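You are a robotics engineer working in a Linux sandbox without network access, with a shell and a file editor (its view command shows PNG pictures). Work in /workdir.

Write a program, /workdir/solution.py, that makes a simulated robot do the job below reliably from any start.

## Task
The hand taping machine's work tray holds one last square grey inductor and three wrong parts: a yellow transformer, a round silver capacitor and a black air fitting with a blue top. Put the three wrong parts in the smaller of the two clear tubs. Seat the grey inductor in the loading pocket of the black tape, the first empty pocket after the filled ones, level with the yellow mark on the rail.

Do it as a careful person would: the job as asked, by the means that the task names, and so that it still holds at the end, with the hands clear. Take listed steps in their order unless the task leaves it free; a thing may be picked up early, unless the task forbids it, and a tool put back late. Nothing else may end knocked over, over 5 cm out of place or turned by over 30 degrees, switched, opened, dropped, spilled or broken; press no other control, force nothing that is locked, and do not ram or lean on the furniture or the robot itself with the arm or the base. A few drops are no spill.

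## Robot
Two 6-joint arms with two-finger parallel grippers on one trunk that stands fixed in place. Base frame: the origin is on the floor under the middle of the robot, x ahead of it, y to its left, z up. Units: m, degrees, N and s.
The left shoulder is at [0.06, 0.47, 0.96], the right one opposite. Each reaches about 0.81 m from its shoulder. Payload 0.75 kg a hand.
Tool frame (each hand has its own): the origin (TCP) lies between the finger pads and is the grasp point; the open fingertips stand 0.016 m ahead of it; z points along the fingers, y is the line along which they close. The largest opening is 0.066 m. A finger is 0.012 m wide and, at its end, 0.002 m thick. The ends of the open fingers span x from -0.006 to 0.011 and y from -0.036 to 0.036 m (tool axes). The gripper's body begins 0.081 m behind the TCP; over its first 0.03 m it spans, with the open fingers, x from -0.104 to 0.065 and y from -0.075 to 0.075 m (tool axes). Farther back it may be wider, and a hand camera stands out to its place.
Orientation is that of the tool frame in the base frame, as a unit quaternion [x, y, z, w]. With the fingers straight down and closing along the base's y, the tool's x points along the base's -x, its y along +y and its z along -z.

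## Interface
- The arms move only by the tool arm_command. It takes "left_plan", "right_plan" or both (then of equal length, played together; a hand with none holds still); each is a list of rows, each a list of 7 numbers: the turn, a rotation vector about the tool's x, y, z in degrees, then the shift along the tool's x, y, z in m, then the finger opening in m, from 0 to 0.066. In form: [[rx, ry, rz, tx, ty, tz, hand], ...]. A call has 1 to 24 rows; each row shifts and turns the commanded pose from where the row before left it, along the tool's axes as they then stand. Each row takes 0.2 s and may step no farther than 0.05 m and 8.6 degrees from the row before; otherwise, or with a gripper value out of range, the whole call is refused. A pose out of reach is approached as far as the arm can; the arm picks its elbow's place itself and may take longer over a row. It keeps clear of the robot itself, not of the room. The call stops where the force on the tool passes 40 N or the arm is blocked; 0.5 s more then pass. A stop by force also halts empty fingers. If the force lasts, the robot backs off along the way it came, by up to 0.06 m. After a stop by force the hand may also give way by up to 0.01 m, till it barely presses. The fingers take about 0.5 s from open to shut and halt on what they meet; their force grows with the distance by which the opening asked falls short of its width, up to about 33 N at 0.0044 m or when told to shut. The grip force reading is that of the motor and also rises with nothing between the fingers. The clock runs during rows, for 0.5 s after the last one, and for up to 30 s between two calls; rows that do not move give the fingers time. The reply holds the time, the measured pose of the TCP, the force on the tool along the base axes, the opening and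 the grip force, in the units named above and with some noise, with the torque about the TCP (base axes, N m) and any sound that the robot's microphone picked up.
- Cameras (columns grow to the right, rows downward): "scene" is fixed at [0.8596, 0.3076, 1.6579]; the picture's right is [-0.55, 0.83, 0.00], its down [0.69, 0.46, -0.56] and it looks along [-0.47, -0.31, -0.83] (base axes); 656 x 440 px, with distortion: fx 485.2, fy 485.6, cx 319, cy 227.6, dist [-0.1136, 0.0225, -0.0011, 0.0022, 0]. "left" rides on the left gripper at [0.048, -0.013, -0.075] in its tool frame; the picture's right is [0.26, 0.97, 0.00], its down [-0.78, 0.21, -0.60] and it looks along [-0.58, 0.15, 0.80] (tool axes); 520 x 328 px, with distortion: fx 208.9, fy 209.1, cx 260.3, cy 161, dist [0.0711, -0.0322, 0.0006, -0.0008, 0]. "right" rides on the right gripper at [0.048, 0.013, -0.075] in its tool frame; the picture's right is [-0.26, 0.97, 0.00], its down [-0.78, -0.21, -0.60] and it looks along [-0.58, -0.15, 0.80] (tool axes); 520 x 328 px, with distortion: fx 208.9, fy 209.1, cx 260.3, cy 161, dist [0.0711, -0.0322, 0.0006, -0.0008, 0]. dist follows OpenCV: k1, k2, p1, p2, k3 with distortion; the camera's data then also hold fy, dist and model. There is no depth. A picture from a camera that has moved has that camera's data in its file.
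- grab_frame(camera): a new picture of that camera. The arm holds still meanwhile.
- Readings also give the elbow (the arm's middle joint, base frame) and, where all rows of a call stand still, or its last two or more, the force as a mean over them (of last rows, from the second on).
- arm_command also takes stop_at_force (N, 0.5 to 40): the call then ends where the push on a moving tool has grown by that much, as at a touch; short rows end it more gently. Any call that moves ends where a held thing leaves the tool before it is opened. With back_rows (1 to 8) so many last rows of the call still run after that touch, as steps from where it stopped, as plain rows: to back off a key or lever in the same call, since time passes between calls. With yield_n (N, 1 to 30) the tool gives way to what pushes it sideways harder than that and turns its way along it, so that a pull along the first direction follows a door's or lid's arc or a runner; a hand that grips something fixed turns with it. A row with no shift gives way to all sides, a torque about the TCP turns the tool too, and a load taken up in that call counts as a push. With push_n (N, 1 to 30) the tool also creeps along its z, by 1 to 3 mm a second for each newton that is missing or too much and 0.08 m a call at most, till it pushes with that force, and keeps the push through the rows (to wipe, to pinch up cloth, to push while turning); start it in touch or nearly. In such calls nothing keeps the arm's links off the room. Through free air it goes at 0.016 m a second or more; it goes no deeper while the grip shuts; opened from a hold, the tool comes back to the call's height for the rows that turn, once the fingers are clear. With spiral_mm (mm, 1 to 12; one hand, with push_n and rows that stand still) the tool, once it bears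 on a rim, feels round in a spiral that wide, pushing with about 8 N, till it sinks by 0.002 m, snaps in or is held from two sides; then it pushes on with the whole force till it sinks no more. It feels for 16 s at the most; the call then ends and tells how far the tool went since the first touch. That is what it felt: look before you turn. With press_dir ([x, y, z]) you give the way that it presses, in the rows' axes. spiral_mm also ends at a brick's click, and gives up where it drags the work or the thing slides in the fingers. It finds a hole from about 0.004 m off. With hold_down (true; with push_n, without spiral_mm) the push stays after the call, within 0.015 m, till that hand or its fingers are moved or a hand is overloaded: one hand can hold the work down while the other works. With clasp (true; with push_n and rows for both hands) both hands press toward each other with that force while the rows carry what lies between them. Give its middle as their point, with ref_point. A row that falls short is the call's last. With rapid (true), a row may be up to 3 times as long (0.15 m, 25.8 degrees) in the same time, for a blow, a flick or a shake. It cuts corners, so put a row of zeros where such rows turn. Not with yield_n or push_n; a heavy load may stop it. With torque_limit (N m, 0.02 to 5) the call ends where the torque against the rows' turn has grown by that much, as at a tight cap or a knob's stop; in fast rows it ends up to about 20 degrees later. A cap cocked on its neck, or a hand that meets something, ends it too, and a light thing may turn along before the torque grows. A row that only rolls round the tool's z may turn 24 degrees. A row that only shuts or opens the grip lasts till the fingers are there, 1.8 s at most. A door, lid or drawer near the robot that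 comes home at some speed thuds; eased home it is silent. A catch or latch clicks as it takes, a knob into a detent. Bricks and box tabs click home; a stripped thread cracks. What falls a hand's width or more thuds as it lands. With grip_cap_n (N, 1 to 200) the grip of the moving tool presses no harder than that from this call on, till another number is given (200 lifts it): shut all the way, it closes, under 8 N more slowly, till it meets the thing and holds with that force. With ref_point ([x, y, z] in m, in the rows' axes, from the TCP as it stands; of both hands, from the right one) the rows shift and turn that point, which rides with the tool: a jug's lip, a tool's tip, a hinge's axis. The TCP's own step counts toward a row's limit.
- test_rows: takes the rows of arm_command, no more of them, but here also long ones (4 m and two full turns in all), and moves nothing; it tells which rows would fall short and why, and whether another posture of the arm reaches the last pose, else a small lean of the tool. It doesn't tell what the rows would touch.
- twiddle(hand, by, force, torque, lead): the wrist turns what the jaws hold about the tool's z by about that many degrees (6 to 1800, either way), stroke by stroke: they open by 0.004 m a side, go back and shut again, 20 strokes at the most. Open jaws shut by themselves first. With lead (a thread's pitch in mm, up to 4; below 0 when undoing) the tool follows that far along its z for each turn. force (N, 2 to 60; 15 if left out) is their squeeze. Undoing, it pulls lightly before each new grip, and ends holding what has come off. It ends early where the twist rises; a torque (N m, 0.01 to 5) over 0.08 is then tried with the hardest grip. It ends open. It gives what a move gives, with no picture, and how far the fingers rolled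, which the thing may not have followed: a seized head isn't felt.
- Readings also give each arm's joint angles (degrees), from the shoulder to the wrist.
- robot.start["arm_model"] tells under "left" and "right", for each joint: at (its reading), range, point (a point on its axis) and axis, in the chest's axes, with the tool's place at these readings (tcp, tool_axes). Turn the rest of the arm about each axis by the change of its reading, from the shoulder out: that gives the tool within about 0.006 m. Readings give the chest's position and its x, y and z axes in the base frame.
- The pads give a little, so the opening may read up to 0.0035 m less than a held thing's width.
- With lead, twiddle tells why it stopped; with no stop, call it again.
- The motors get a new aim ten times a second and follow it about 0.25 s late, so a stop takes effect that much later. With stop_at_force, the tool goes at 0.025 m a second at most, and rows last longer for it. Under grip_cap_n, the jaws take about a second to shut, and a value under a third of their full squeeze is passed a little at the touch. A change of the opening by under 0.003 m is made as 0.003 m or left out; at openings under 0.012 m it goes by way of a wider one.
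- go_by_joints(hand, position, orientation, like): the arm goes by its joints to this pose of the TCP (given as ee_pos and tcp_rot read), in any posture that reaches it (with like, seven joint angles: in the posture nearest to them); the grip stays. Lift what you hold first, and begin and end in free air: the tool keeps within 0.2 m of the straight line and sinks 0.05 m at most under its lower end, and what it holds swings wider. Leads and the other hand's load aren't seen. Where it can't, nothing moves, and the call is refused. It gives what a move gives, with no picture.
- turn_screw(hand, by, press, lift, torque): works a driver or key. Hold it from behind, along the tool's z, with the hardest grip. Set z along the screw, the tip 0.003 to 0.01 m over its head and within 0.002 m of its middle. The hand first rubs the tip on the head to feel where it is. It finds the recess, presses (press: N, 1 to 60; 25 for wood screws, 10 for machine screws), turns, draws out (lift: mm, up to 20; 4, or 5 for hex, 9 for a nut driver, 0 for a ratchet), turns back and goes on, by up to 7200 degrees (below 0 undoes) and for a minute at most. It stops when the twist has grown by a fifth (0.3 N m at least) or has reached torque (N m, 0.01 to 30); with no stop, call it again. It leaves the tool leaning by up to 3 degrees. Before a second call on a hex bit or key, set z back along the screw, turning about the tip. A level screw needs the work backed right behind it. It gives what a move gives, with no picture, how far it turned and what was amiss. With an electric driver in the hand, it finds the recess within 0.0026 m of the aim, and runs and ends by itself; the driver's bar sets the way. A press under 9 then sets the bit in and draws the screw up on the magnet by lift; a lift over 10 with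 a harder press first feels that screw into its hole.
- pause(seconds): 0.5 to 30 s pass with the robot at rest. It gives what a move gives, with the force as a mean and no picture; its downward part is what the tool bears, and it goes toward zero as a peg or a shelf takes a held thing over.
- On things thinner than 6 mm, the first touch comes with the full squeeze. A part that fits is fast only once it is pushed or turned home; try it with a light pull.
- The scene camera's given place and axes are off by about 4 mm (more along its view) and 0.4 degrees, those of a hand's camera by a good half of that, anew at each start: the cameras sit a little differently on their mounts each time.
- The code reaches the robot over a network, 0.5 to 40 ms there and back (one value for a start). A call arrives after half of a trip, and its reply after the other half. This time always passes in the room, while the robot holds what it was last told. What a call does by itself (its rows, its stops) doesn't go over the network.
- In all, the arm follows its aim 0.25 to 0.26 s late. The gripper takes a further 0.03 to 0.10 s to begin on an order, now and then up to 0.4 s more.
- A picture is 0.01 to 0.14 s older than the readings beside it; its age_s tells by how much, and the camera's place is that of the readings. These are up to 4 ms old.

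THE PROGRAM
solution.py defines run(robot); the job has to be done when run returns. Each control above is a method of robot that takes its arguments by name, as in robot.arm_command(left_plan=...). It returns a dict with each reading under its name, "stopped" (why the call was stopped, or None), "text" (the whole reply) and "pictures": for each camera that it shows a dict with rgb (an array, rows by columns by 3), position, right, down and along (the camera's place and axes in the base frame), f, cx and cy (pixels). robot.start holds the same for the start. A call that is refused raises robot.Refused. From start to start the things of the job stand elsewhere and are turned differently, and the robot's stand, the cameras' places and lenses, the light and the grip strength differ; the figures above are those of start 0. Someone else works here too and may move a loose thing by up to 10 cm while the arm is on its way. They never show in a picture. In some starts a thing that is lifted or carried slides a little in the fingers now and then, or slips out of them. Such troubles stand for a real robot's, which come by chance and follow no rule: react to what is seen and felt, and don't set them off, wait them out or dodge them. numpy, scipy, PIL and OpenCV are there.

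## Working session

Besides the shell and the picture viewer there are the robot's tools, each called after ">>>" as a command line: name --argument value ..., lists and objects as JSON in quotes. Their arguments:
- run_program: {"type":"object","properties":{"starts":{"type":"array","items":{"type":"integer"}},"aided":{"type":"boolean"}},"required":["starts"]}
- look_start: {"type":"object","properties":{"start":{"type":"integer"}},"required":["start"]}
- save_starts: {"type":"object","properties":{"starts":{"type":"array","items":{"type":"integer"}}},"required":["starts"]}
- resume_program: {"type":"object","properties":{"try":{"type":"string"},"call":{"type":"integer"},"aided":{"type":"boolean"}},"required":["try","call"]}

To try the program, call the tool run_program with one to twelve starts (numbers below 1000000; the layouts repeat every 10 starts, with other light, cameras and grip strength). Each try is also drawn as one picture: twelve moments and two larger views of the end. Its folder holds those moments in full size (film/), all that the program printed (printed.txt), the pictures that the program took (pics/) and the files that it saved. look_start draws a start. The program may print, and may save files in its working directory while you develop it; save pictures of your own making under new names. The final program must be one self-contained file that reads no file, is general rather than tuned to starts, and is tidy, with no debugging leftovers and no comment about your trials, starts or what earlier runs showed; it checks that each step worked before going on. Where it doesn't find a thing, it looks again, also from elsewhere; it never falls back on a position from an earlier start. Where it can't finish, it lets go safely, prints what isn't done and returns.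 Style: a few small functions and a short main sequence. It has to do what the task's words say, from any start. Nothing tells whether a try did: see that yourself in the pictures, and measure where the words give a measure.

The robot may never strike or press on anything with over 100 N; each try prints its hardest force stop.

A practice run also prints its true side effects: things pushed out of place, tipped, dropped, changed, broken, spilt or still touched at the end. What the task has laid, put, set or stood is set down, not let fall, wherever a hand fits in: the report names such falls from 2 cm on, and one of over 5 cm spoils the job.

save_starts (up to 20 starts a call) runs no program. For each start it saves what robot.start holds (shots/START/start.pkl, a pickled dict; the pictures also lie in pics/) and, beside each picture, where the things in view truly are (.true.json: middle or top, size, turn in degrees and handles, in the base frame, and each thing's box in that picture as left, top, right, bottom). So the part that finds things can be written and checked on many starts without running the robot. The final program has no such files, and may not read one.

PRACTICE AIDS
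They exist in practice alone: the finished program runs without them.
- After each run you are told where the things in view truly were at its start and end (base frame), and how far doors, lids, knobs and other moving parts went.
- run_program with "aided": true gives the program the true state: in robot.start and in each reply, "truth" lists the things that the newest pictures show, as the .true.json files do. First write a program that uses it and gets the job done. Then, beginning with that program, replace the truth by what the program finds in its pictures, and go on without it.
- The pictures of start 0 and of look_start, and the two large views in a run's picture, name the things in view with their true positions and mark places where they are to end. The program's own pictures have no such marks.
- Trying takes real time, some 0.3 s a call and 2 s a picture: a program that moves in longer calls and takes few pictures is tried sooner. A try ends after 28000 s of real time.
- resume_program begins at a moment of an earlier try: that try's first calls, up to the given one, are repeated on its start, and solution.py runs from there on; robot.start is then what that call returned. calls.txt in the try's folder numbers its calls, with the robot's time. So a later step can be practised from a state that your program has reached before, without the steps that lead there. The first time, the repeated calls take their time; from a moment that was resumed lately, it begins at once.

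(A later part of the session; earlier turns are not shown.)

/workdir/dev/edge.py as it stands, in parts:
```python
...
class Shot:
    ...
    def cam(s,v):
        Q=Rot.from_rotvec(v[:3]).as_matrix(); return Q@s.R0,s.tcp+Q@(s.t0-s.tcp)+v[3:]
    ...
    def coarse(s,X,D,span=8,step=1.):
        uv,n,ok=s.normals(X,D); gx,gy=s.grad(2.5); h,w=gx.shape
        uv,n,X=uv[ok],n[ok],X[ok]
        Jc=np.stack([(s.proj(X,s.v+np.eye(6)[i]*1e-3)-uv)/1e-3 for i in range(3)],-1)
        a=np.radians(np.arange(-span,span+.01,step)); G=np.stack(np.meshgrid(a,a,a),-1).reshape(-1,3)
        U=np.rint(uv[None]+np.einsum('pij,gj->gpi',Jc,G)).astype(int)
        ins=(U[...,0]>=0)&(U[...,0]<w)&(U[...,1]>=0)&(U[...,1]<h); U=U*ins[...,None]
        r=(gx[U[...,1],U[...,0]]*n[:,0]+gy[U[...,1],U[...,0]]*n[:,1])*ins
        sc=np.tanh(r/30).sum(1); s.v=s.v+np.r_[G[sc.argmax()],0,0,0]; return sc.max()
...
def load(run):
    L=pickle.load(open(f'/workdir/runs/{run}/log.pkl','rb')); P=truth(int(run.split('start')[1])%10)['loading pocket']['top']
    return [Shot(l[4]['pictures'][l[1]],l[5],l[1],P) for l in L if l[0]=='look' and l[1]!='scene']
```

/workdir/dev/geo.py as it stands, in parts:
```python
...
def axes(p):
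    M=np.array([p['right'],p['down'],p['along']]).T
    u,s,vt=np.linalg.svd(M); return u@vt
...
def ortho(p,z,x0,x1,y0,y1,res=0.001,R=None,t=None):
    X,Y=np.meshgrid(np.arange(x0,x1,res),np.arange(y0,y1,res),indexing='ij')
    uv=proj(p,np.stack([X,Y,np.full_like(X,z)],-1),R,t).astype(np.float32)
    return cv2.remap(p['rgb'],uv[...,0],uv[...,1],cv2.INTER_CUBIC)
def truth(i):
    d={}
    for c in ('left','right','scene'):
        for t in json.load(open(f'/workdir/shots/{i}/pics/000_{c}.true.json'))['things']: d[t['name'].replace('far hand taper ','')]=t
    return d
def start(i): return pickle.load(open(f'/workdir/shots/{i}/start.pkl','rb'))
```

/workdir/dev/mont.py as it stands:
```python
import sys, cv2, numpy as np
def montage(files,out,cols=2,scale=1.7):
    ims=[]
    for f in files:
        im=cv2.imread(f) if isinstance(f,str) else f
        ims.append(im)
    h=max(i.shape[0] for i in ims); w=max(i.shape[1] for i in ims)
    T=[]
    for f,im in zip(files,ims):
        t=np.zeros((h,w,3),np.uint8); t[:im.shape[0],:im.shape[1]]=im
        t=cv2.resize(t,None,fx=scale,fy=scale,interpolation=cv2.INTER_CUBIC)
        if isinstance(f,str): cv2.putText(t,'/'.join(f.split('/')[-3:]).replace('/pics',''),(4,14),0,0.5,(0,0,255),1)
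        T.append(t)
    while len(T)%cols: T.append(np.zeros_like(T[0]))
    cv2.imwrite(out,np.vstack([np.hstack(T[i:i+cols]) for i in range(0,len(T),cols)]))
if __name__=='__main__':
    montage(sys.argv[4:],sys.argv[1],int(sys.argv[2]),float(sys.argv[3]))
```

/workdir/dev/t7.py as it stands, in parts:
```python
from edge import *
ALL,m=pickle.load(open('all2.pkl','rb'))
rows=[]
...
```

View /tmp/m.png

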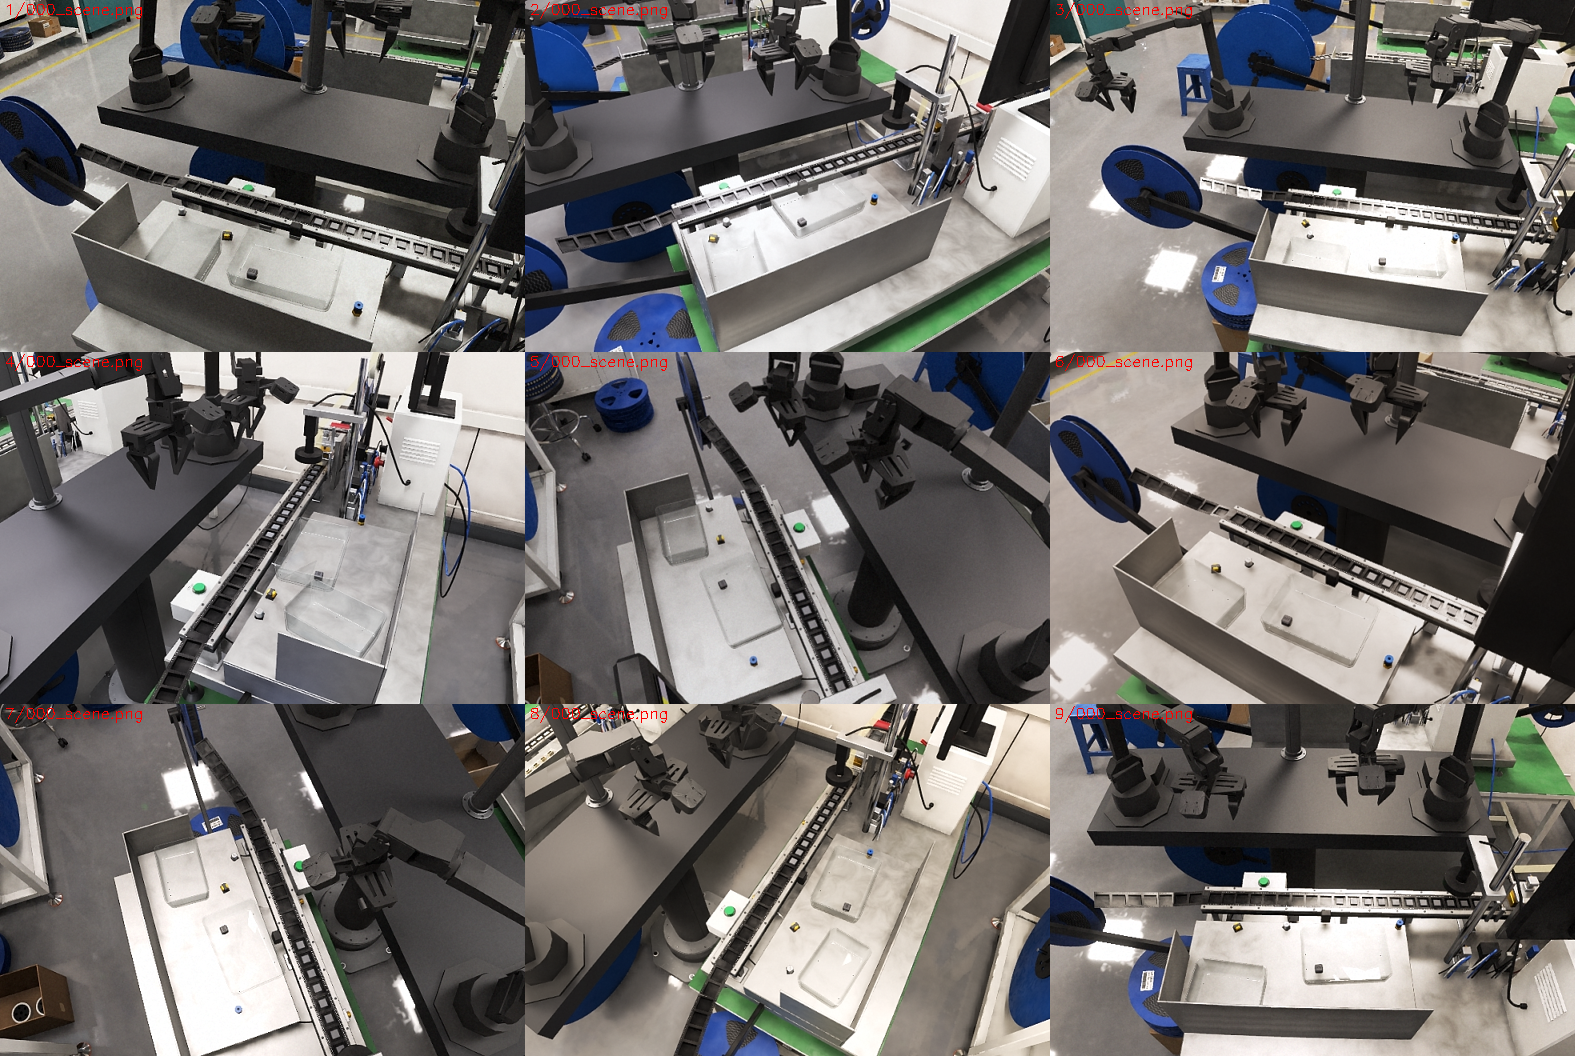

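```bash
cd /workdir; python3 - <<'E'
import sys; sys.path.insert(0,'/workdir/dev')
from geo import *
import pickle
s=start(0)
print({k:v for k,v in s['pictures']['left'].items() if k!='rgb'})
for i in range(10):
    s=start(i); print(i,s['left_ee_pos'],s['left_joint angles'],s['right_ee_pos'],s['right_joint angles'])
L=pickle.load(open('runs/005_start2/log.pkl','rb'))
print([(l[0],l[1],l[5][l[1]+'_width']) for l in L if l[0]=='look'])
L=pickle.load(open('runs/004_start1/log.pkl','rb'))
print([(l[1][0],l[5].get(l[1]+'_width')) for l in L if l[0]=='look'])
print([l[4]['text'] for l in L if l[0]=='move'][3])
E
python3 - <<'E'
import cv2,glob,sys
sys.path.insert(0,'/workdir/dev')
from mont import montage
import numpy as np
fs=sorted(glob.glob('/workdir/runs/005_start2/pics/*left.png'))[1:4]+sorted(glob.glob('/workdir/runs/005_start2/pics/*right.png'))[1:4]
ims=[(255*(cv2.imread(f)/255.)**.6).astype(np.uint8) for f in fs]
montage(ims,'/tmp/m.png',3,1)
E
```

```text
{'position': array([0.2729, 0.1393, 1.1184]), 'right': array([-0.2555,  0.9668,  0.0108]), 'down': array([0.7809, 0.1997, 0.5919]), 'along': array([ 0.5701,  0.1596, -0.8059]), 'f': 208.9, 'cx': 260.3, 'cy': 161.0, 'fy': 209.1, 'dist': array([ 0.0711, -0.0322,  0.0006, -0.0008,  0.    ]), 'model': 'radial', 'age_s': 0.047}
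0 [0.32, 0.1521, 1.0425] [50.7, 10.5, 0.0, 79.9, 0.0, 90.3, 50.7] [0.2765, -0.0872, 1.094] [60.5, 18.2, 0.0, 58.9, 0.0, 103.7, 60.4]
1 [0.2799, 0.2171, 1.1534] [48.9, -1.5, 0.0, 73.7, 0.1, 108.4, 48.8] [0.284, -0.0614, 1.0919] [61.2, 24.9, 0.0, 48.7, 0.1, 107.1, 61.1]
2 [0.3359, 0.1122, 1.0408] [52.4, 19.4, 0.0, 67.3, 0.0, 94.2, 52.3] [0.2714, -0.1024, 1.0827] [60.1, 13.9, 0.0, 67.4, 0.1, 99.3, 60.0]
3 [0.2847, 0.2109, 1.1178] [49.1, -1.8, 0.0, 81.0, 0.0, 101.4, 48.9] [0.3622, -0.674, 1.0586] [-34.0, 2.4, 0.0, 87.4, -0.1, 92.3, -34.0]
4 [0.316, 0.161, 1.0421] [50.4, 8.5, 0.0, 82.6, -0.1, 89.5, 50.3] [0.2775, -0.0844, 1.0646] [60.6, 17.6, 0.0, 65.4, 0.0, 97.8, 60.5]
5 [0.2592, 0.1301, 1.1087] [59.6, 8.2, 0.0, 70.3, 0.1, 102.1, 59.5] [0.3235, -0.1444, 1.0422] [51.0, 12.1, 0.0, 77.7, 0.1, 90.9, 50.8]
6 [0.2662, 0.1158, 1.076] [59.8, 10.6, 0.0, 73.3, 0.0, 96.8, 59.7] [0.3392, -0.1025, 1.0415] [52.8, 21.3, 0.0, 64.2, 0.0, 95.0, 52.7]
7 [0.3031, 0.1832, 1.0748] [49.7, 3.6, 0.0, 82.7, 0.0, 94.2, 49.5] [0.3559, -0.6808, 1.0328] [-35.4, 2.3, 0.0, 92.4, -0.1, 87.3, -35.4]
8 [0.2683, 0.1118, 1.0968] [59.8, 12.3, 0.0, 66.8, 0.0, 101.5, 59.8] [0.2605, -0.1272, 1.0869] [59.6, 8.2, 0.0, 74.6, 0.1, 97.8, 59.5]
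9 [0.3063, 0.179, 1.0788] [49.8, 4.8, 0.0, 80.5, 0.0, 95.3, 49.7] [0.327, -0.1371, 1.0423] [51.3, 13.7, 0.0, 75.4, 0.1, 91.6, 51.2]
[('look', 'left', 0.0661), ('look', 'left', 0.04), ('look', 'left', 0.0179), ('look', 'right', 0.0661), ('look', 'right', 0.04), ('look', 'right', 0.0179)]
[('l', 0.0661), ('l', 0.0661), ('l', 0.0661), ('l', 0.0661), ('l', 0.0661), ('l', 0.0661), ('l', 0.0661), ('l', 0.0661), ('l', 0.0661), ('l', 0.0661), ('l', 0.0661), ('l', 0.0661), ('l', 0.0661), ('l', 0.0661), ('l', 0.0661), ('l', 0.0661), ('l', 0.0661), ('l', 0.0661), ('r', 0.0661), ('r', 0.0661), ('r', 0.0661), ('r', 0.0661), ('r', 0.0661), ('r', 0.0661), ('r', 0.0661), ('r', 0.0661), ('r', 0.0661), ('r', 0.0661), ('r', 0.0661), ('r', 0.0661), ('r', 0.0661), ('r', 0.0661), ('r', 0.0661), ('r', 0.0661)]
time: 6.7
left_ee_pos: [0.3646, 0.1561, 0.9939]
left_tcp_rot: [-0.139, 0.987, -0.037, -0.073]
left_ft_force: [15.4, -13.2, 4.9]
left_torque: [0.29, 0.16, -0.08]
left_width: 0.0661
left_gripper_force: 0.0
left_joint angles: [41.7, 17.3, 0.0, 79.9, 9.2, 85.1, 56.7]
left_elbow: [0.169, 0.3728, 1.2289]
right_ee_pos: [0.3302, -0.3014, 1.0473]
right_tcp_rot: [0.0, 1.0, 0.0, -0.009]
right_ft_force: [9.4, 6.8, 1.3]
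right_torque: [-0.17, 0.0, -0.04]
right_width: 0.0661
right_gripper_force: 0.1
right_joint angles: [31.7, -7.1, 0.0, 100.6, 0.5, 87.4, 31.6]
right_elbow: [0.0792, -0.4581, 1.265]
left joints allow a turn about the tool's z of: [230.0, -110.0]
chest position: [0.0, 0.0, 0.96]
chest axes: [[1.0, 0.0, 0.0], [0.0, 1.0, 0.0], [0.0, 0.0, 1.0]]
```

View /tmp/m.png

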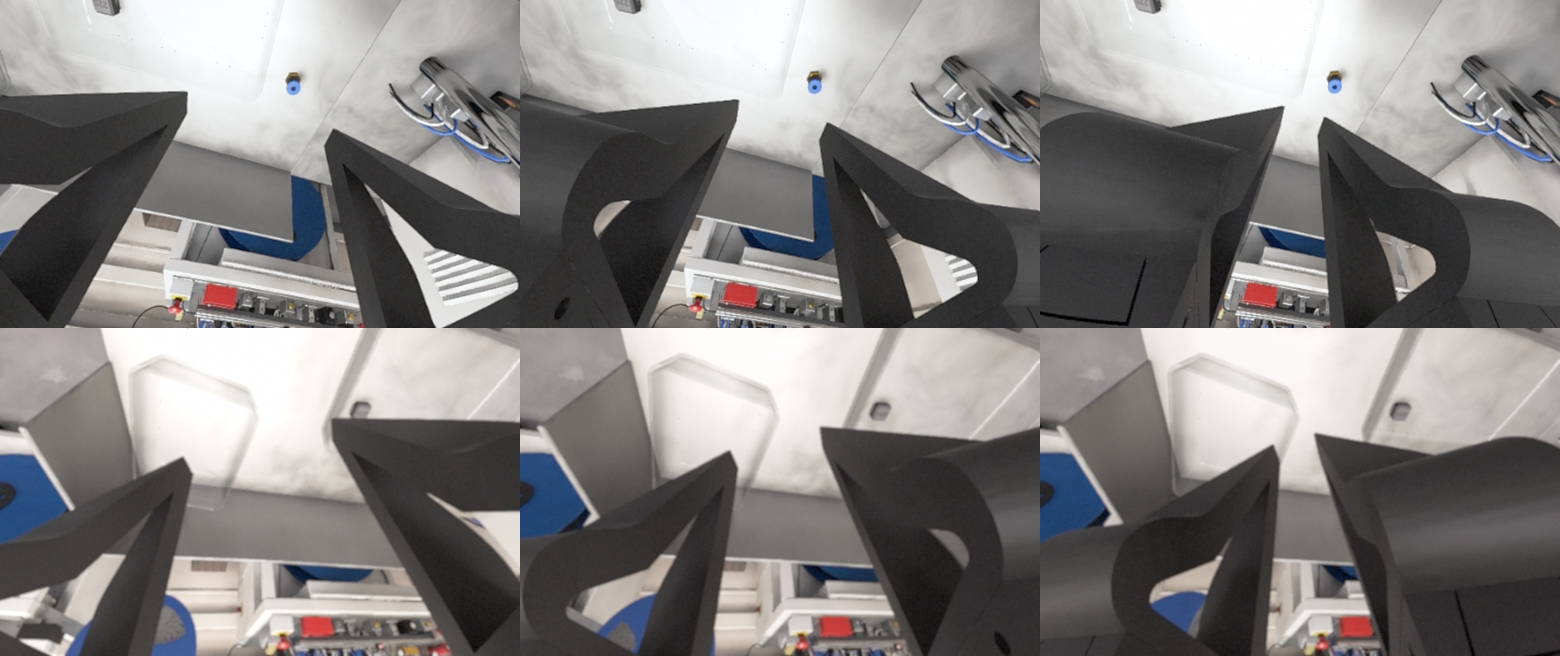

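```bash
mkdir -p /workdir/dev/src; cd /workdir/dev/src; cat > a_core.py <<'E'
"""Clears the work tray of a hand taping machine and loads its last inductor.

Places are in the machine's frame: the origin lies on the floor under the loading pocket, x points
across the tape toward the tray, y along the tape toward the filled pockets, z up. Poses are 4 x 4.
"""
import itertools

import cv2
import numpy as np
from scipy import ndimage, signal
from scipy.spatial.transform import Rotation

TRAY_Z, POCKET_Z, TAPE_Z, PITCH = 0.796, 0.802, 0.815, 0.036
TRAY_NEAR, TRAY_FAR, TRAY_RIGHT, TRAY_LEFT = 0.060, 0.319, -0.327, 0.200
WALL_Z, SIDE_WALL_NEAR = 0.918, 0.158
OPEN, TIP, PAD_X = 0.066, 0.016, 0.004


# ---------------------------------------------------------------- geometry

def pose(position=(0, 0, 0), rotation=np.eye(3)):
    """Builds a pose, or a stack of them."""
    position, rotation = np.asarray(position, float), np.asarray(rotation, float)
    T = np.zeros(np.broadcast_shapes(position.shape[:-1], rotation.shape[:-2]) + (4, 4))
    T[..., :3, :3], T[..., :3, 3], T[..., 3, 3] = rotation, position, 1
    return T


def turn(vector):
    return cv2.Rodrigues(np.asarray(vector, float))[0]


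def turn_between(A, B):
    """The rotation vector that takes pose A to pose B, in A's axes."""
    return Rotation.from_matrix(A[:3, :3].T @ B[:3, :3]).as_rotvec()


def squared_up(*axes):
    u, _, vt = np.linalg.svd(np.transpose(axes))
    return u @ vt


def carry(T, points):
    return points @ T[..., :3, :3].swapaxes(-1, -2) + T[..., None, :3, 3]


def upright(x, y, yaw, z=0.0):
    return pose((x, y, z), turn((0, 0, yaw)))


def grid(*axes):
    return np.stack(np.meshgrid(*axes, indexing="ij"), -1).reshape(-1, len(axes))


def span(half, step):
    return np.arange(-half, half + step / 2, step)


def dotted(segments, spacing):
    """Points along line segments, and the direction of the line at each."""
    points, directions = [], []
    for a, b in np.asarray(segments, float):
        length = np.linalg.norm(b - a)
        count = max(2, round(length / spacing))
        points.append(a + np.outer((np.arange(count) + 0.5) / count, b - a))
        directions.append(np.tile((b - a) / length, (count, 1)))
    return np.vstack(points), np.vstack(directions)


def square_edges(half, centre):
    corners = half * np.array([(-1, -1, 0), (1, -1, 0), (1, 1, 0), (-1, 1, 0)]) + centre
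    return list(zip(corners, np.roll(corners, -1, 0)))


def machine_edges():
    """The machine's edges; seen from above, each has its brighter side on its left."""
    near, far, right, left, wall = TRAY_NEAR, TRAY_FAR, TRAY_RIGHT, TRAY_LEFT, SIDE_WALL_NEAR
    filled = [edge for k in range(1, 10) for edge in square_edges(0.009, (0, k * PITCH, 0.812))]
    lines = [((0.0226, 0.33, 0.8132), (0.0226, -0.3, 0.8132)),
             ((-0.0236, -0.3, 0.815), (-0.0236, 0.33, 0.815)),
             ((0.0344, -0.3, 0.8157), (0.0344, 0.33, 0.8157)),
             ((near, left, TRAY_Z), (near, right, TRAY_Z)),
             ((near, right - 0.002, TRAY_Z), (wall, right - 0.002, TRAY_Z)),
             ((wall, right, TRAY_Z), (far, right, TRAY_Z)),
             ((far - 0.0007, right, TRAY_Z), (far - 0.0007, left, TRAY_Z)),
             ((far + 0.0015, left, WALL_Z), (far + 0.0015, right, WALL_Z)),
             ((far, right, WALL_Z), (wall, right, WALL_Z))]
    return tuple(np.vstack(both) for both in zip(dotted(filled, 0.006), dotted(lines, 0.01)))


MACHINE_EDGES = machine_edges()


# ---------------------------------------------------------------- pictures

class View:
    """An undistorted picture and the pose of the camera that took it."""
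    MARGIN = 24

    def __init__(self, picture):
        lens = np.array([[picture["f"], 0, picture["cx"]], [0, picture["fy"], picture["cy"]], [0, 0, 1]])
        self.focal, self.centre = lens.diagonal()[:2], lens[:2, 2] + self.MARGIN
        self.size = np.array(picture["rgb"].shape[1::-1]) + 2 * self.MARGIN
        ideal = lens.copy()
        ideal[:2, 2] = self.centre
        maps = cv2.initUndistortRectifyMap(lens, np.array(picture["dist"]), None, ideal,
                                           tuple(self.size), cv2.CV_32FC1)
        rgb = picture["rgb"].astype(np.float32)
        self.rgb = cv2.remap(rgb, *maps, cv2.INTER_CUBIC, borderMode=cv2.BORDER_REPLICATE)
        self.inside = cv2.remap(np.ones(rgb.shape[:2], np.uint8), *maps, cv2.INTER_NEAREST)
        self.free = self.inside.copy()
        self.given = pose(picture["position"], squared_up(picture["right"], picture["down"], picture["along"]))
        self.pose = self.given
        self.slopes = {blur: self.slope(blur) for blur in (0.8, 2.5)}

    def slope(self, blur):
        down, right = np.gradient(cv2.GaussianBlur(self.rgb.mean(2), (0, 0), blur))
        return 2.5 * blur * np.dstack([right, down])

    def project(self, points, camera=None):
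        camera = self.pose if camera is None else camera
        local = (points - camera[:3, 3]) @ camera[:3, :3]
        return local[..., :2] / np.maximum(local[..., 2:], 1e-3) * self.focal + self.centre

    def at(self, image, pixels):
        """The image's values at the nearest pixels; zero outside of it."""
        u, v = np.moveaxis(np.rint(pixels).astype(int), -1, 0)
        within = (u >= 0) & (u < self.size[0]) & (v >= 0) & (v < self.size[1])
        values = image[v * within, u * within]
        values[~within] = 0
        return values

    def cover(self, mask, points, margin=0, value=0):
        """Paints the outline of a convex body into a mask."""
        hull = cv2.convexHull(self.project(points).clip(-9000, 9000).astype(np.int32))
        cv2.fillConvexPoly(mask, hull, value)
        if margin:
            cv2.polylines(mask, [hull], True, value, 2 * margin)

    def normals(self, edges, camera=None):
        """Where edge points show, and the way toward their brighter side."""
        points, directions = edges
        pixels = self.project(points, camera)
        along = self.project(points + 1e-3 * directions, camera) - pixels
        along /= np.linalg.norm(along, axis=-1, keepdims=True) + 1e-9
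        return pixels, along[..., ::-1] * (1, -1)

    def edge_support(self, pixels, normals, blur=2.5):
        """How well the picture shows edges at these places: from -1 to 1 for each."""
        steepness = (self.at(self.slopes[blur], pixels) * normals).sum(-1)
        return np.tanh(steepness / 30) * self.at(self.free, pixels)

    def match(self, edges, camera, radius, mask):
        """The edge points that are seen, the nearest edge pixel of each and its normal."""
        pixels, normals = self.normals(edges, camera)
        offsets = span(radius, 0.25)
        probes = pixels[:, None] + normals[:, None] * offsets[:, None]
        profile = sum(ndimage.map_coordinates(self.slopes[0.8][..., k], probes.T[::-1], order=1).T
                      * normals[:, k:k + 1] for k in range(2))
        peak, height = profile.argmax(1), profile.max(1)
        weights = (profile - 0.6 * height[:, None]).clip(0) * (abs(offsets - offsets[peak, None]) <= 1.5)
        found = pixels + normals * (weights @ offsets / (weights.sum(1) + 1e-9))[:, None]
        seen = self.at(mask, probes).all(1) & (height > 12) & (peak > 0) & (peak < len(offsets) - 1)
        return edges[0][seen], found[seen], normals[seen]


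def derivative(function, state, step=1e-4):
    base = function(state)
    return base, np.stack([(function(state + d) - base) / step for d in step * np.eye(len(state))], -1)


def align(sightings, state, prior, covariance, radii=(7, 5, 3, 2.5)):
    """Fits a state so that model edges fall on the edges in the pictures.

    A sighting is a view, edges, a mask and a function from the state to the camera's pose.
    Returns the state, its covariance and the number of edge points that agree with it.
    """
    stiffness = np.linalg.inv(covariance)
    for radius in radii:
        matches = [(view, camera, *view.match(edges, camera(state), radius, mask))
                   for view, edges, mask, camera in sightings]

        def misses(s):
            return np.concatenate([((view.project(points, camera(s)) - found) * normals).sum(1)
                                   for view, camera, points, found, normals in matches])

        for _ in range(3):
            miss, slopes = derivative(misses, state)
            weighted = slopes.T * (0.5 / (1 + (5 * miss / radius) ** 2))
            information = weighted @ slopes + stiffness
            state = state - np.linalg.solve(information, weighted @ miss + stiffness @ (state - prior))
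    return state, np.linalg.inv(information), int((abs(miss) < 1).sum())


def best_guesses(sightings, guesses, count):
    """The few distinct guesses of a small state under which the edges fit best."""
    support, shifts = 0, []
    for view, edges, _, camera in sightings:
        start = np.zeros(guesses.shape[1])
        seen = view.at(view.inside, view.project(edges[0], camera(start))) > 0
        edges = edges[0][seen][::2], edges[1][seen][::2]
        pixels, slopes = derivative(lambda s: view.project(edges[0], camera(s)), start)
        normals = view.normals(edges, camera(start))[1]
        support += view.edge_support(pixels + np.einsum("pij,gj->gpi", slopes, guesses), normals).sum(1)
        shifts.append(slopes[::8].reshape(-1, len(start)))
    shifts, chosen = guesses @ np.vstack(shifts).T, []
    for _ in range(count):
        chosen.append(support.argmax())
        support[(shifts - shifts[chosen[-1]]).std(1) < 5] = -np.inf
    return guesses[chosen]


def locate_machine(view):
    """Poses the scene view in the machine's frame; returns that frame's pose in the base frame."""
    points, directions = MACHINE_EDGES
    places = grid(0.42 + span(0.2, 0.008), 0.1 + span(0.3, 0.008), [0])
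    guesses = []
    for yaw in np.radians(span(12, 1.5)):
        frames = pose(places, turn((0, 0, yaw)))
        edges = carry(frames, points[::3]), directions[::3] @ frames[0, :3, :3].T
        support = view.edge_support(*view.normals(edges, view.given)).sum(1)
        guesses += [(support[k], frames[k]) for k in support.argsort()[-4:]]
    fits = []
    for _, frame in sorted(guesses, key=lambda guess: -guess[0])[:12]:
        def camera(s, frame=frame):
            error = pose(s[3:6], turn(s[6:]))
            return np.linalg.inv(frame @ upright(*s[:3])) @ view.given @ error
        spread = np.diag(np.square([0.03, 0.03, 0.03] + [0.004] * 3 + [0.007] * 3))
        state, _, agreeing = align([(view, MACHINE_EDGES, view.free, camera)], np.zeros(9), 0, spread)
        fits.append((agreeing, frame @ upright(*state[:3]), camera(state)))
    agreeing, frame, view.pose = max(fits, key=lambda fit: fit[0])
    view.fits = [(f[0], *f[1][:2, 3].round(3)) for f in fits]  #DEV
    return frame if agreeing > 120 else None
E
cat > /workdir/dev/u1.py <<'E'
import sys,time; sys.path.insert(0,'/workdir/dev/src')
from a_core import *
import geo
np.set_printoptions(precision=4,suppress=True,linewidth=200)
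for i in range(20):
    s=geo.start(i); t=time.time(); v=View(s['pictures']['scene']); F=locate_machine(v); P=geo.truth(i)['loading pocket']['top']
    b=max(v.fits); other=max([f for f in v.fits if np.hypot(f[1]-b[1],f[2]-b[2])>.012],default=(0,))
    print(i,None if F is None else (((F[:2,3]-P[:2])*1000).round(1),np.degrees(np.arctan2(F[1,0],F[0,0])).round(2)),b[0],'rival',other[0],round(time.time()-t,1))
E
cd /workdir/dev; python3 u1.py
```

```text
0 (array([-4.4,  3.7]), np.float64(0.26)) 384 rival 327 1.9
1 (array([-2.8,  8.3]), np.float64(-0.02)) 248 rival 242 1.8
2 (array([-11.3,  12.2]), np.float64(-0.05)) 258 rival 250 2.0
3 (array([-12.7,   3.4]), np.float64(-0.07)) 219 rival 197 2.0
4 (array([ 1.7, -3.1]), np.float64(0.33)) 430 rival 416 2.0
5 (array([1. , 3.8]), np.float64(-0.12)) 433 rival 413 1.9
6 (array([-7.1,  3.2]), np.float64(-0.3)) 261 rival 251 1.7
7 (array([0.6, 1.4]), np.float64(-0.15)) 463 rival 426 1.7
8 (array([ 3.1, -1.6]), np.float64(-0.12)) 456 rival 442 1.7
9 None 116 rival 93 1.6
10 (array([-4.6,  8.8]), np.float64(0.04)) 429 rival 426 1.7
11 (array([-6. , -2.9]), np.float64(-0.26)) 432 rival 400 1.7
12 (array([2.3, 7.7]), np.float64(-0.04)) 312 rival 299 1.7
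13 (array([-4.8,  1.4]), np.float64(-0.63)) 274 rival 265 1.7
14 (array([-3.1, -0.1]), np.float64(-0.11)) 296 rival 283 1.7
15 (array([2.9, 3.3]), np.float64(0.29)) 420 rival 401 1.7
16 (array([ -3.9, -13.4]), np.float64(0.34)) 317 rival 317 1.7
17 (array([-13.2,  -1. ]), np.float64(0.65)) 287 rival 256 1.7
18 (array([-2.9, -2.7]), np.float64(-0.08)) 207 rival 202 1.7
19 (array([-12.5,  -8.4]), np.float64(-0.06)) 276 rival 243 1.7
```

```bash
cd /workdir/dev; cat > u2.py <<'E'
from edge import *
from mont import montage
ALL,m=pickle.load(open('all2.pkl','rb'))
ims=[]
for st in (0,1,9):
    for k in (0,1,6,7,8,18,19,20):
        s=ALL[st][k]; R,t=s.cam(s.v); 
        if len(ims)>=12: break
        c=(np.array([.03,0,.815])+s.P-t)@R
        if c[2]<0 or abs(c[0]/c[2])>.8 or abs(c[1]/c[2])>.6: continue
        o=ortho(s.pic,.8157,s.P[0]-.06,s.P[0]+.1,s.P[1]-.09,s.P[1]+.09,.0005,R,t)[...,::-1].copy()
        for g in np.arange(-.06,.1,.02): cv2.line(o,(0,int((g+.06)/.0005)),(6,int((g+.06)/.0005)),(0,0,255))
        for g in np.arange(-.08,.09,.02): cv2.line(o,(int((g+.09)/.0005),0),(int((g+.09)/.0005),6),(0,0,255))
        cv2.putText(o,str((t-s.P).round(2)),(5,310),0,.45,(0,0,255),1)
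        ims.append(o)
montage(ims,'/tmp/m.png',4,1)
E
python3 u2.py
```

```text
(no output)
```

View /tmp/m.png

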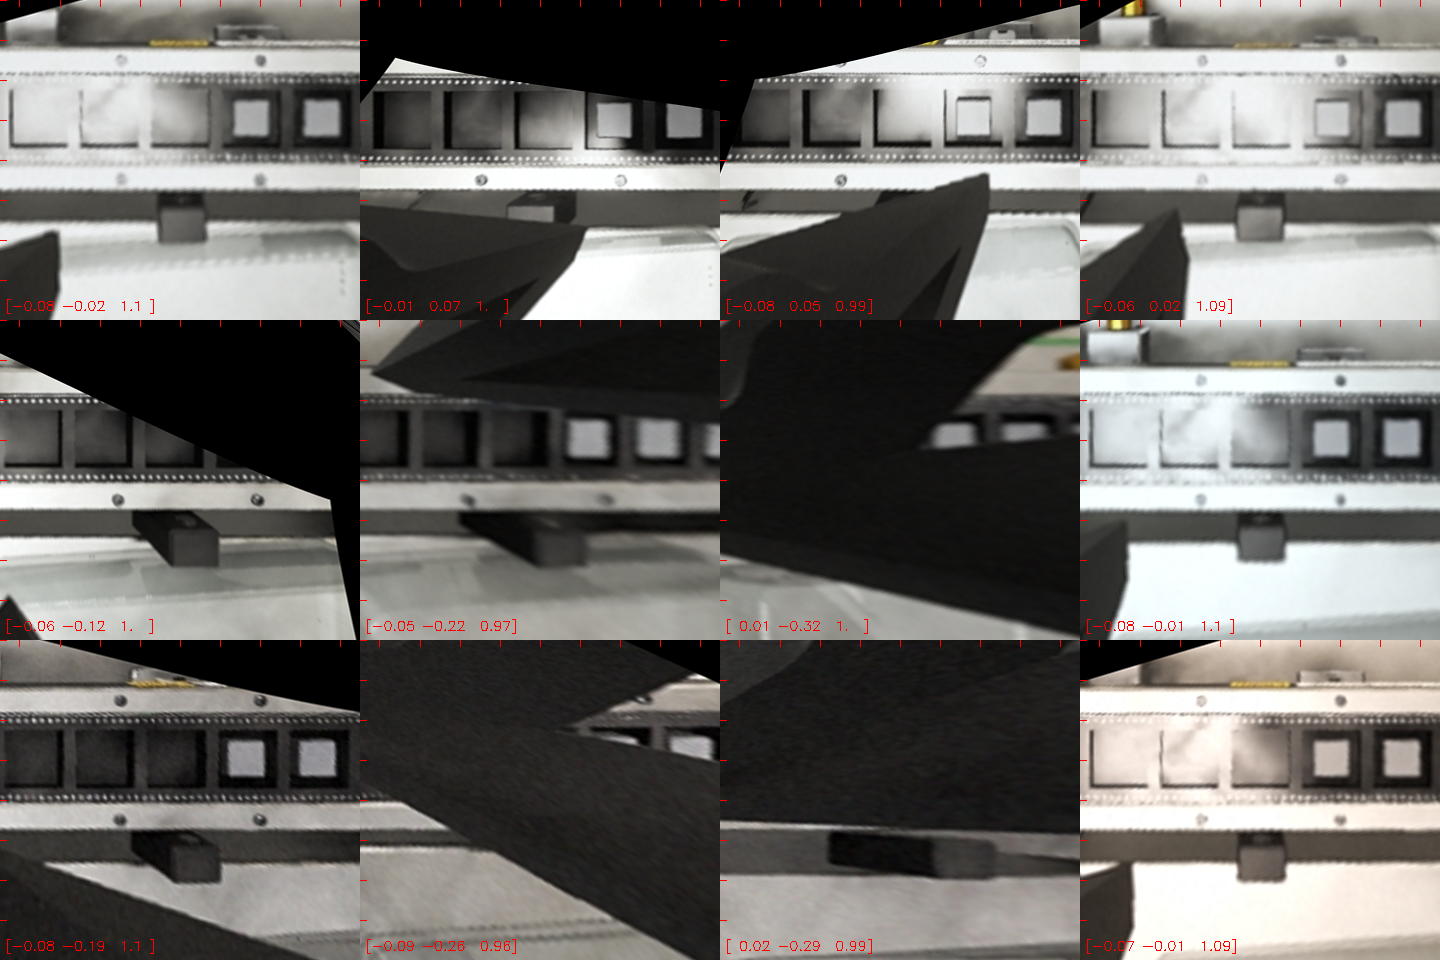

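```bash
cd /workdir/dev/src; python3 - <<'E'
s=open('a_core.py').read()
s=s.replace('''MACHINE_EDGES = machine_edges()
''','''MACHINE_EDGES = machine_edges()
LAST_FILLED, FIRST_EMPTY = (dotted(square_edges(0.009, (0, y, 0.812)), 0.006) for y in (PITCH, 0))
''')
s=s.replace('''    def match(self, edges''','''    def agreement(self, camera):
        """How well the machine shows where it should, with its filled pockets ending at the origin."""
        machine, filled, empty = (self.edge_support(*self.normals(edges, camera), blur=0.8).sum()
                                  for edges in (MACHINE_EDGES, LAST_FILLED, FIRST_EMPTY))
        return machine + 4 * (filled - empty)

    def match(self, edges''')
s=s.replace('''    Returns the state, its covariance and the number of edge points that agree with it.
''','''    Returns the state and its covariance.
''').replace("np.linalg.inv(information), int((abs(miss) < 1).sum())","np.linalg.inv(information)")
s=s.replace('''        state, _, agreeing = align([(view, MACHINE_EDGES, view.free, camera)], np.zeros(9), 0, spread)
        fits.append((agreeing, frame''','''        state = align([(view, MACHINE_EDGES, view.free, camera)], np.zeros(9), 0, spread)[0]
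        fits.append((view.agreement(camera(state)), frame''').replace("agreeing, frame, view.pose","agreement, frame, view.pose").replace("if agreeing > 120","if agreement > 80")
open('a_core.py','w').write(s)
E
cd ..; sed -i 's/b\[0\],.rival.,other\[0\]/round(b[0]),"rival",round(other[0])/' u1.py; python3 u1.py | sed 's/np.float64//;s/array//'
```

```text
0 (([-4.3,  3. ]), (0.36)) 411 rival 308 1.9
1 (([-2.8,  7.9]), (0.1)) 354 rival 291 1.9
2 (([-11.7,  11.4]), (0.06)) 349 rival 315 1.9
3 (([-12.7,   3.4]), (-0.07)) 277 rival 249 1.7
4 (([ 0.7, -3.5]), (0.4)) 473 rival 412 1.9
5 (([1. , 3.6]), (-0.11)) 450 rival 387 1.8
6 (([-7. ,  2.8]), (-0.29)) 362 rival 282 1.8
7 (([0.3, 1.8]), (-0.23)) 503 rival 419 1.8
8 (([ 2.5, -0.7]), (-0.02)) 479 rival 437 1.9
9 (([-24.5,   0.9]), (0.9)) 160 rival 110 1.8
10 (([-4.6,  8.8]), (0.04)) 473 rival 425 2.0
11 (([-6. , -2.9]), (-0.26)) 461 rival 404 1.9
12 (([2.8, 8.4]), (-0.3)) 384 rival 315 1.9
13 (([-4.8,  1.4]), (-0.63)) 375 rival 310 1.9
14 (([-2.6, -0.6]), (-0.01)) 367 rival 305 1.9
15 (([3.4, 3.1]), (0.37)) 448 rival 382 1.8
16 (([ -3.9, -13.4]), (0.34)) 361 rival 339 2.0
17 (([-13.1,  -0.4]), (0.56)) 344 rival 289 1.9
18 (([-3. , -2.4]), (-0.09)) 275 rival 203 1.9
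19 (([-12.5,  -7.5]), (-0.16)) 369 rival 308 1.9
```

```bash
cd /workdir/dev; cat > dv.py <<'E'
import numpy as np, cv2
from mont import montage
def draw(view,pts,scale=2,crop=True,color=(0,255,0),im=None,pad=25):
    if im is None: im=cv2.resize(view.rgb.clip(0,255).astype(np.uint8)[...,::-1],None,fx=scale,fy=scale,interpolation=cv2.INTER_CUBIC)
    uv=(view.project(pts)+.5)*scale-.5
    for p in uv:
        if abs(p).max()<5000: cv2.circle(im,tuple(int(x) for x in p.round()),1,color,-1)
    if crop:
        lo=np.maximum(uv.min(0)-pad,0).astype(int); hi=(uv.max(0)+pad).astype(int); im=im[lo[1]:hi[1],lo[0]:hi[0]]
    return im
E
cat > u3.py <<'E'
import sys,time; sys.path.insert(0,'/workdir/dev/src')
from a_core import *
import geo; from dv import *
ims=[]
for i in (9,3):
    s=geo.start(i); v=View(s['pictures']['scene']); F=locate_machine(v); print(np.round(v.fits,3).tolist()); ims.append(draw(v,MACHINE_EDGES[0]))
H=max(i.shape[0] for i in ims); cv2.imwrite('/tmp/m.png',np.hstack([cv2.copyMakeBorder(i,0,H-i.shape[0],0,0,0) for i in ims]))
E
python3 u3.py
```

```text
[[155.012, 0.362, 0.11], [109.509, 0.351, 0.133], [154.271, 0.37, 0.112], [84.917, 0.347, 0.228], [160.479, 0.365, 0.111], [59.021, 0.337, 0.294], [70.539, 0.341, 0.322], [45.924, 0.342, 0.296], [69.192, 0.346, 0.287], [37.104, 0.34, 0.22], [69.899, 0.343, 0.324], [34.936, 0.338, 0.303]]
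[[248.566, 0.373, 0.274], [240.615, 0.373, 0.31], [175.988, 0.371, 0.345], [200.456, 0.373, 0.274], [155.125, 0.371, 0.382], [277.267, 0.377, 0.163], [194.235, 0.372, 0.309], [212.403, 0.352, 0.349], [192.733, 0.372, 0.309], [229.776, 0.373, 0.236], [144.528, 0.371, 0.272], [239.685, 0.372, 0.309]]
```

View /tmp/m.png

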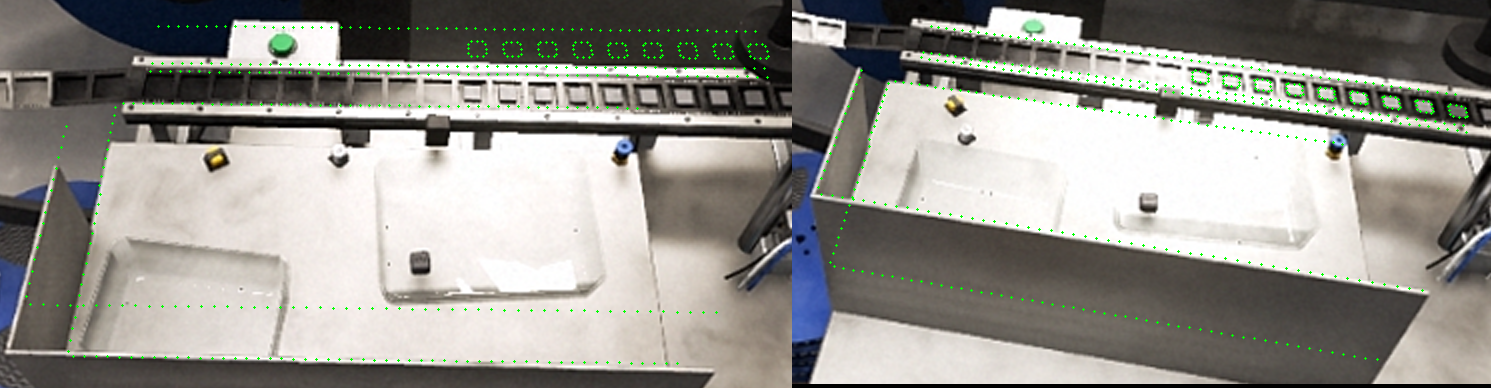

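```bash
cd /workdir/dev/src; python3 - <<'E'
s=open('a_core.py').read()
i=s.index('def locate_machine')
s=s[:i]+'''def locate_machine(view):
    """Poses the scene view in the machine's frame; returns that frame's pose in the base frame."""
    points, directions = (part[::3] for part in MACHINE_EDGES)
    xs, ys, yaws = 0.42 + span(0.2, 0.005), 0.1 + span(0.3, 0.008), np.radians(span(12, 1.5))
    support = []
    for yaw in yaws:
        frames = pose(grid(xs, ys, [0]), turn((0, 0, yaw)))
        edges = carry(frames, points), directions @ frames[0, :3, :3].T
        support.append(view.edge_support(*view.normals(edges, view.given), blur=1.5).sum(1))
    support, fits = np.array(support), []
    spread = np.diag(np.square([0.03] * 3 + [0.004] * 3 + [0.007] * 3))
    for i, j in peaks(support.max(0).reshape(len(xs), -1), 5, 20):
        guess = upright(xs[i], ys[j], yaws[support[:, i * len(ys) + j].argmax()])

        def camera(s):
            return np.linalg.inv(guess @ upright(*s[:3])) @ view.given @ pose(s[3:6], turn(s[6:]))

        state = align([(view, MACHINE_EDGES, view.free, camera)], np.zeros(9), 0, spread, (5, 3, 2.5))[0]
        fits.append((view.agreement(camera(state)), guess @ upright(*state[:3]), camera(state)))
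    agreement, frame, view.pose = max(fits, key=lambda fit: fit[0])
    view.fits = [(f[0], *f[1][:2, 3].round(3)) for f in fits]  #DEV
    return frame if agreement > 150 else None
'''
s=s.replace("for blur in (0.8, 2.5)}","for blur in (0.8, 1.5, 2.5)}")
s=s.replace('''def dotted(''','''def peaks(values, size, count):
    """The indices of the highest local maxima of an array."""
    found = np.argwhere(values == ndimage.maximum_filter(values, size))
    return found[np.argsort(-values[tuple(found.T)])[:count]]


def dotted(''')
open('a_core.py','w').write(s)
E
cd ..; python3 u1.py | sed 's/np.float64//;s/array//'
```

```text
0 (([-4.6,  3.7]), (0.26)) 411 rival 307 2.7
1 (([-2.9,  8.3]), (-0.02)) 353 rival 253 2.8
2 (([-11.5,  12.2]), (-0.05)) 348 rival 313 2.7
3 (([-12.4,   3.5]), (-0.08)) 277 rival 245 2.6
4 (([ 1.7, -3.1]), (0.32)) 473 rival 412 2.7
5 (([0.9, 3.8]), (-0.12)) 450 rival 387 2.7
6 (([-7.1,  2.8]), (-0.29)) 362 rival 282 2.8
7 (([0.6, 1.4]), (-0.15)) 503 rival 419 2.8
8 (([ 3.1, -0.4]), (-0.1)) 478 rival 437 2.8
9 (([-9.8, -1.8]), (0.07)) 349 rival 288 2.8
10 (([-3.1, -2.2]), (-0.25)) 469 rival 418 2.8
11 (([-6., -3.]), (-0.26)) 461 rival 376 2.8
12 (([  9.1, -16.2]), (-0.37)) 315 rival 315 2.9
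13 (([-4.8,  1.3]), (-0.62)) 373 rival 308 3.1
14 (([-3. , -0.2]), (-0.11)) 366 rival 303 3.4
15 (([2.9, 3.3]), (0.29)) 447 rival 382 3.2
16 (([ -3. , -13.4]), (0.34)) 359 rival 338 3.3
17 (([-13.3,  -0.4]), (0.57)) 344 rival 297 3.5
18 (([-3. , -2.6]), (-0.09)) 275 rival 224 3.3
19 (([-12.6,  -8.4]), (-0.06)) 367 rival 308 3.2
```

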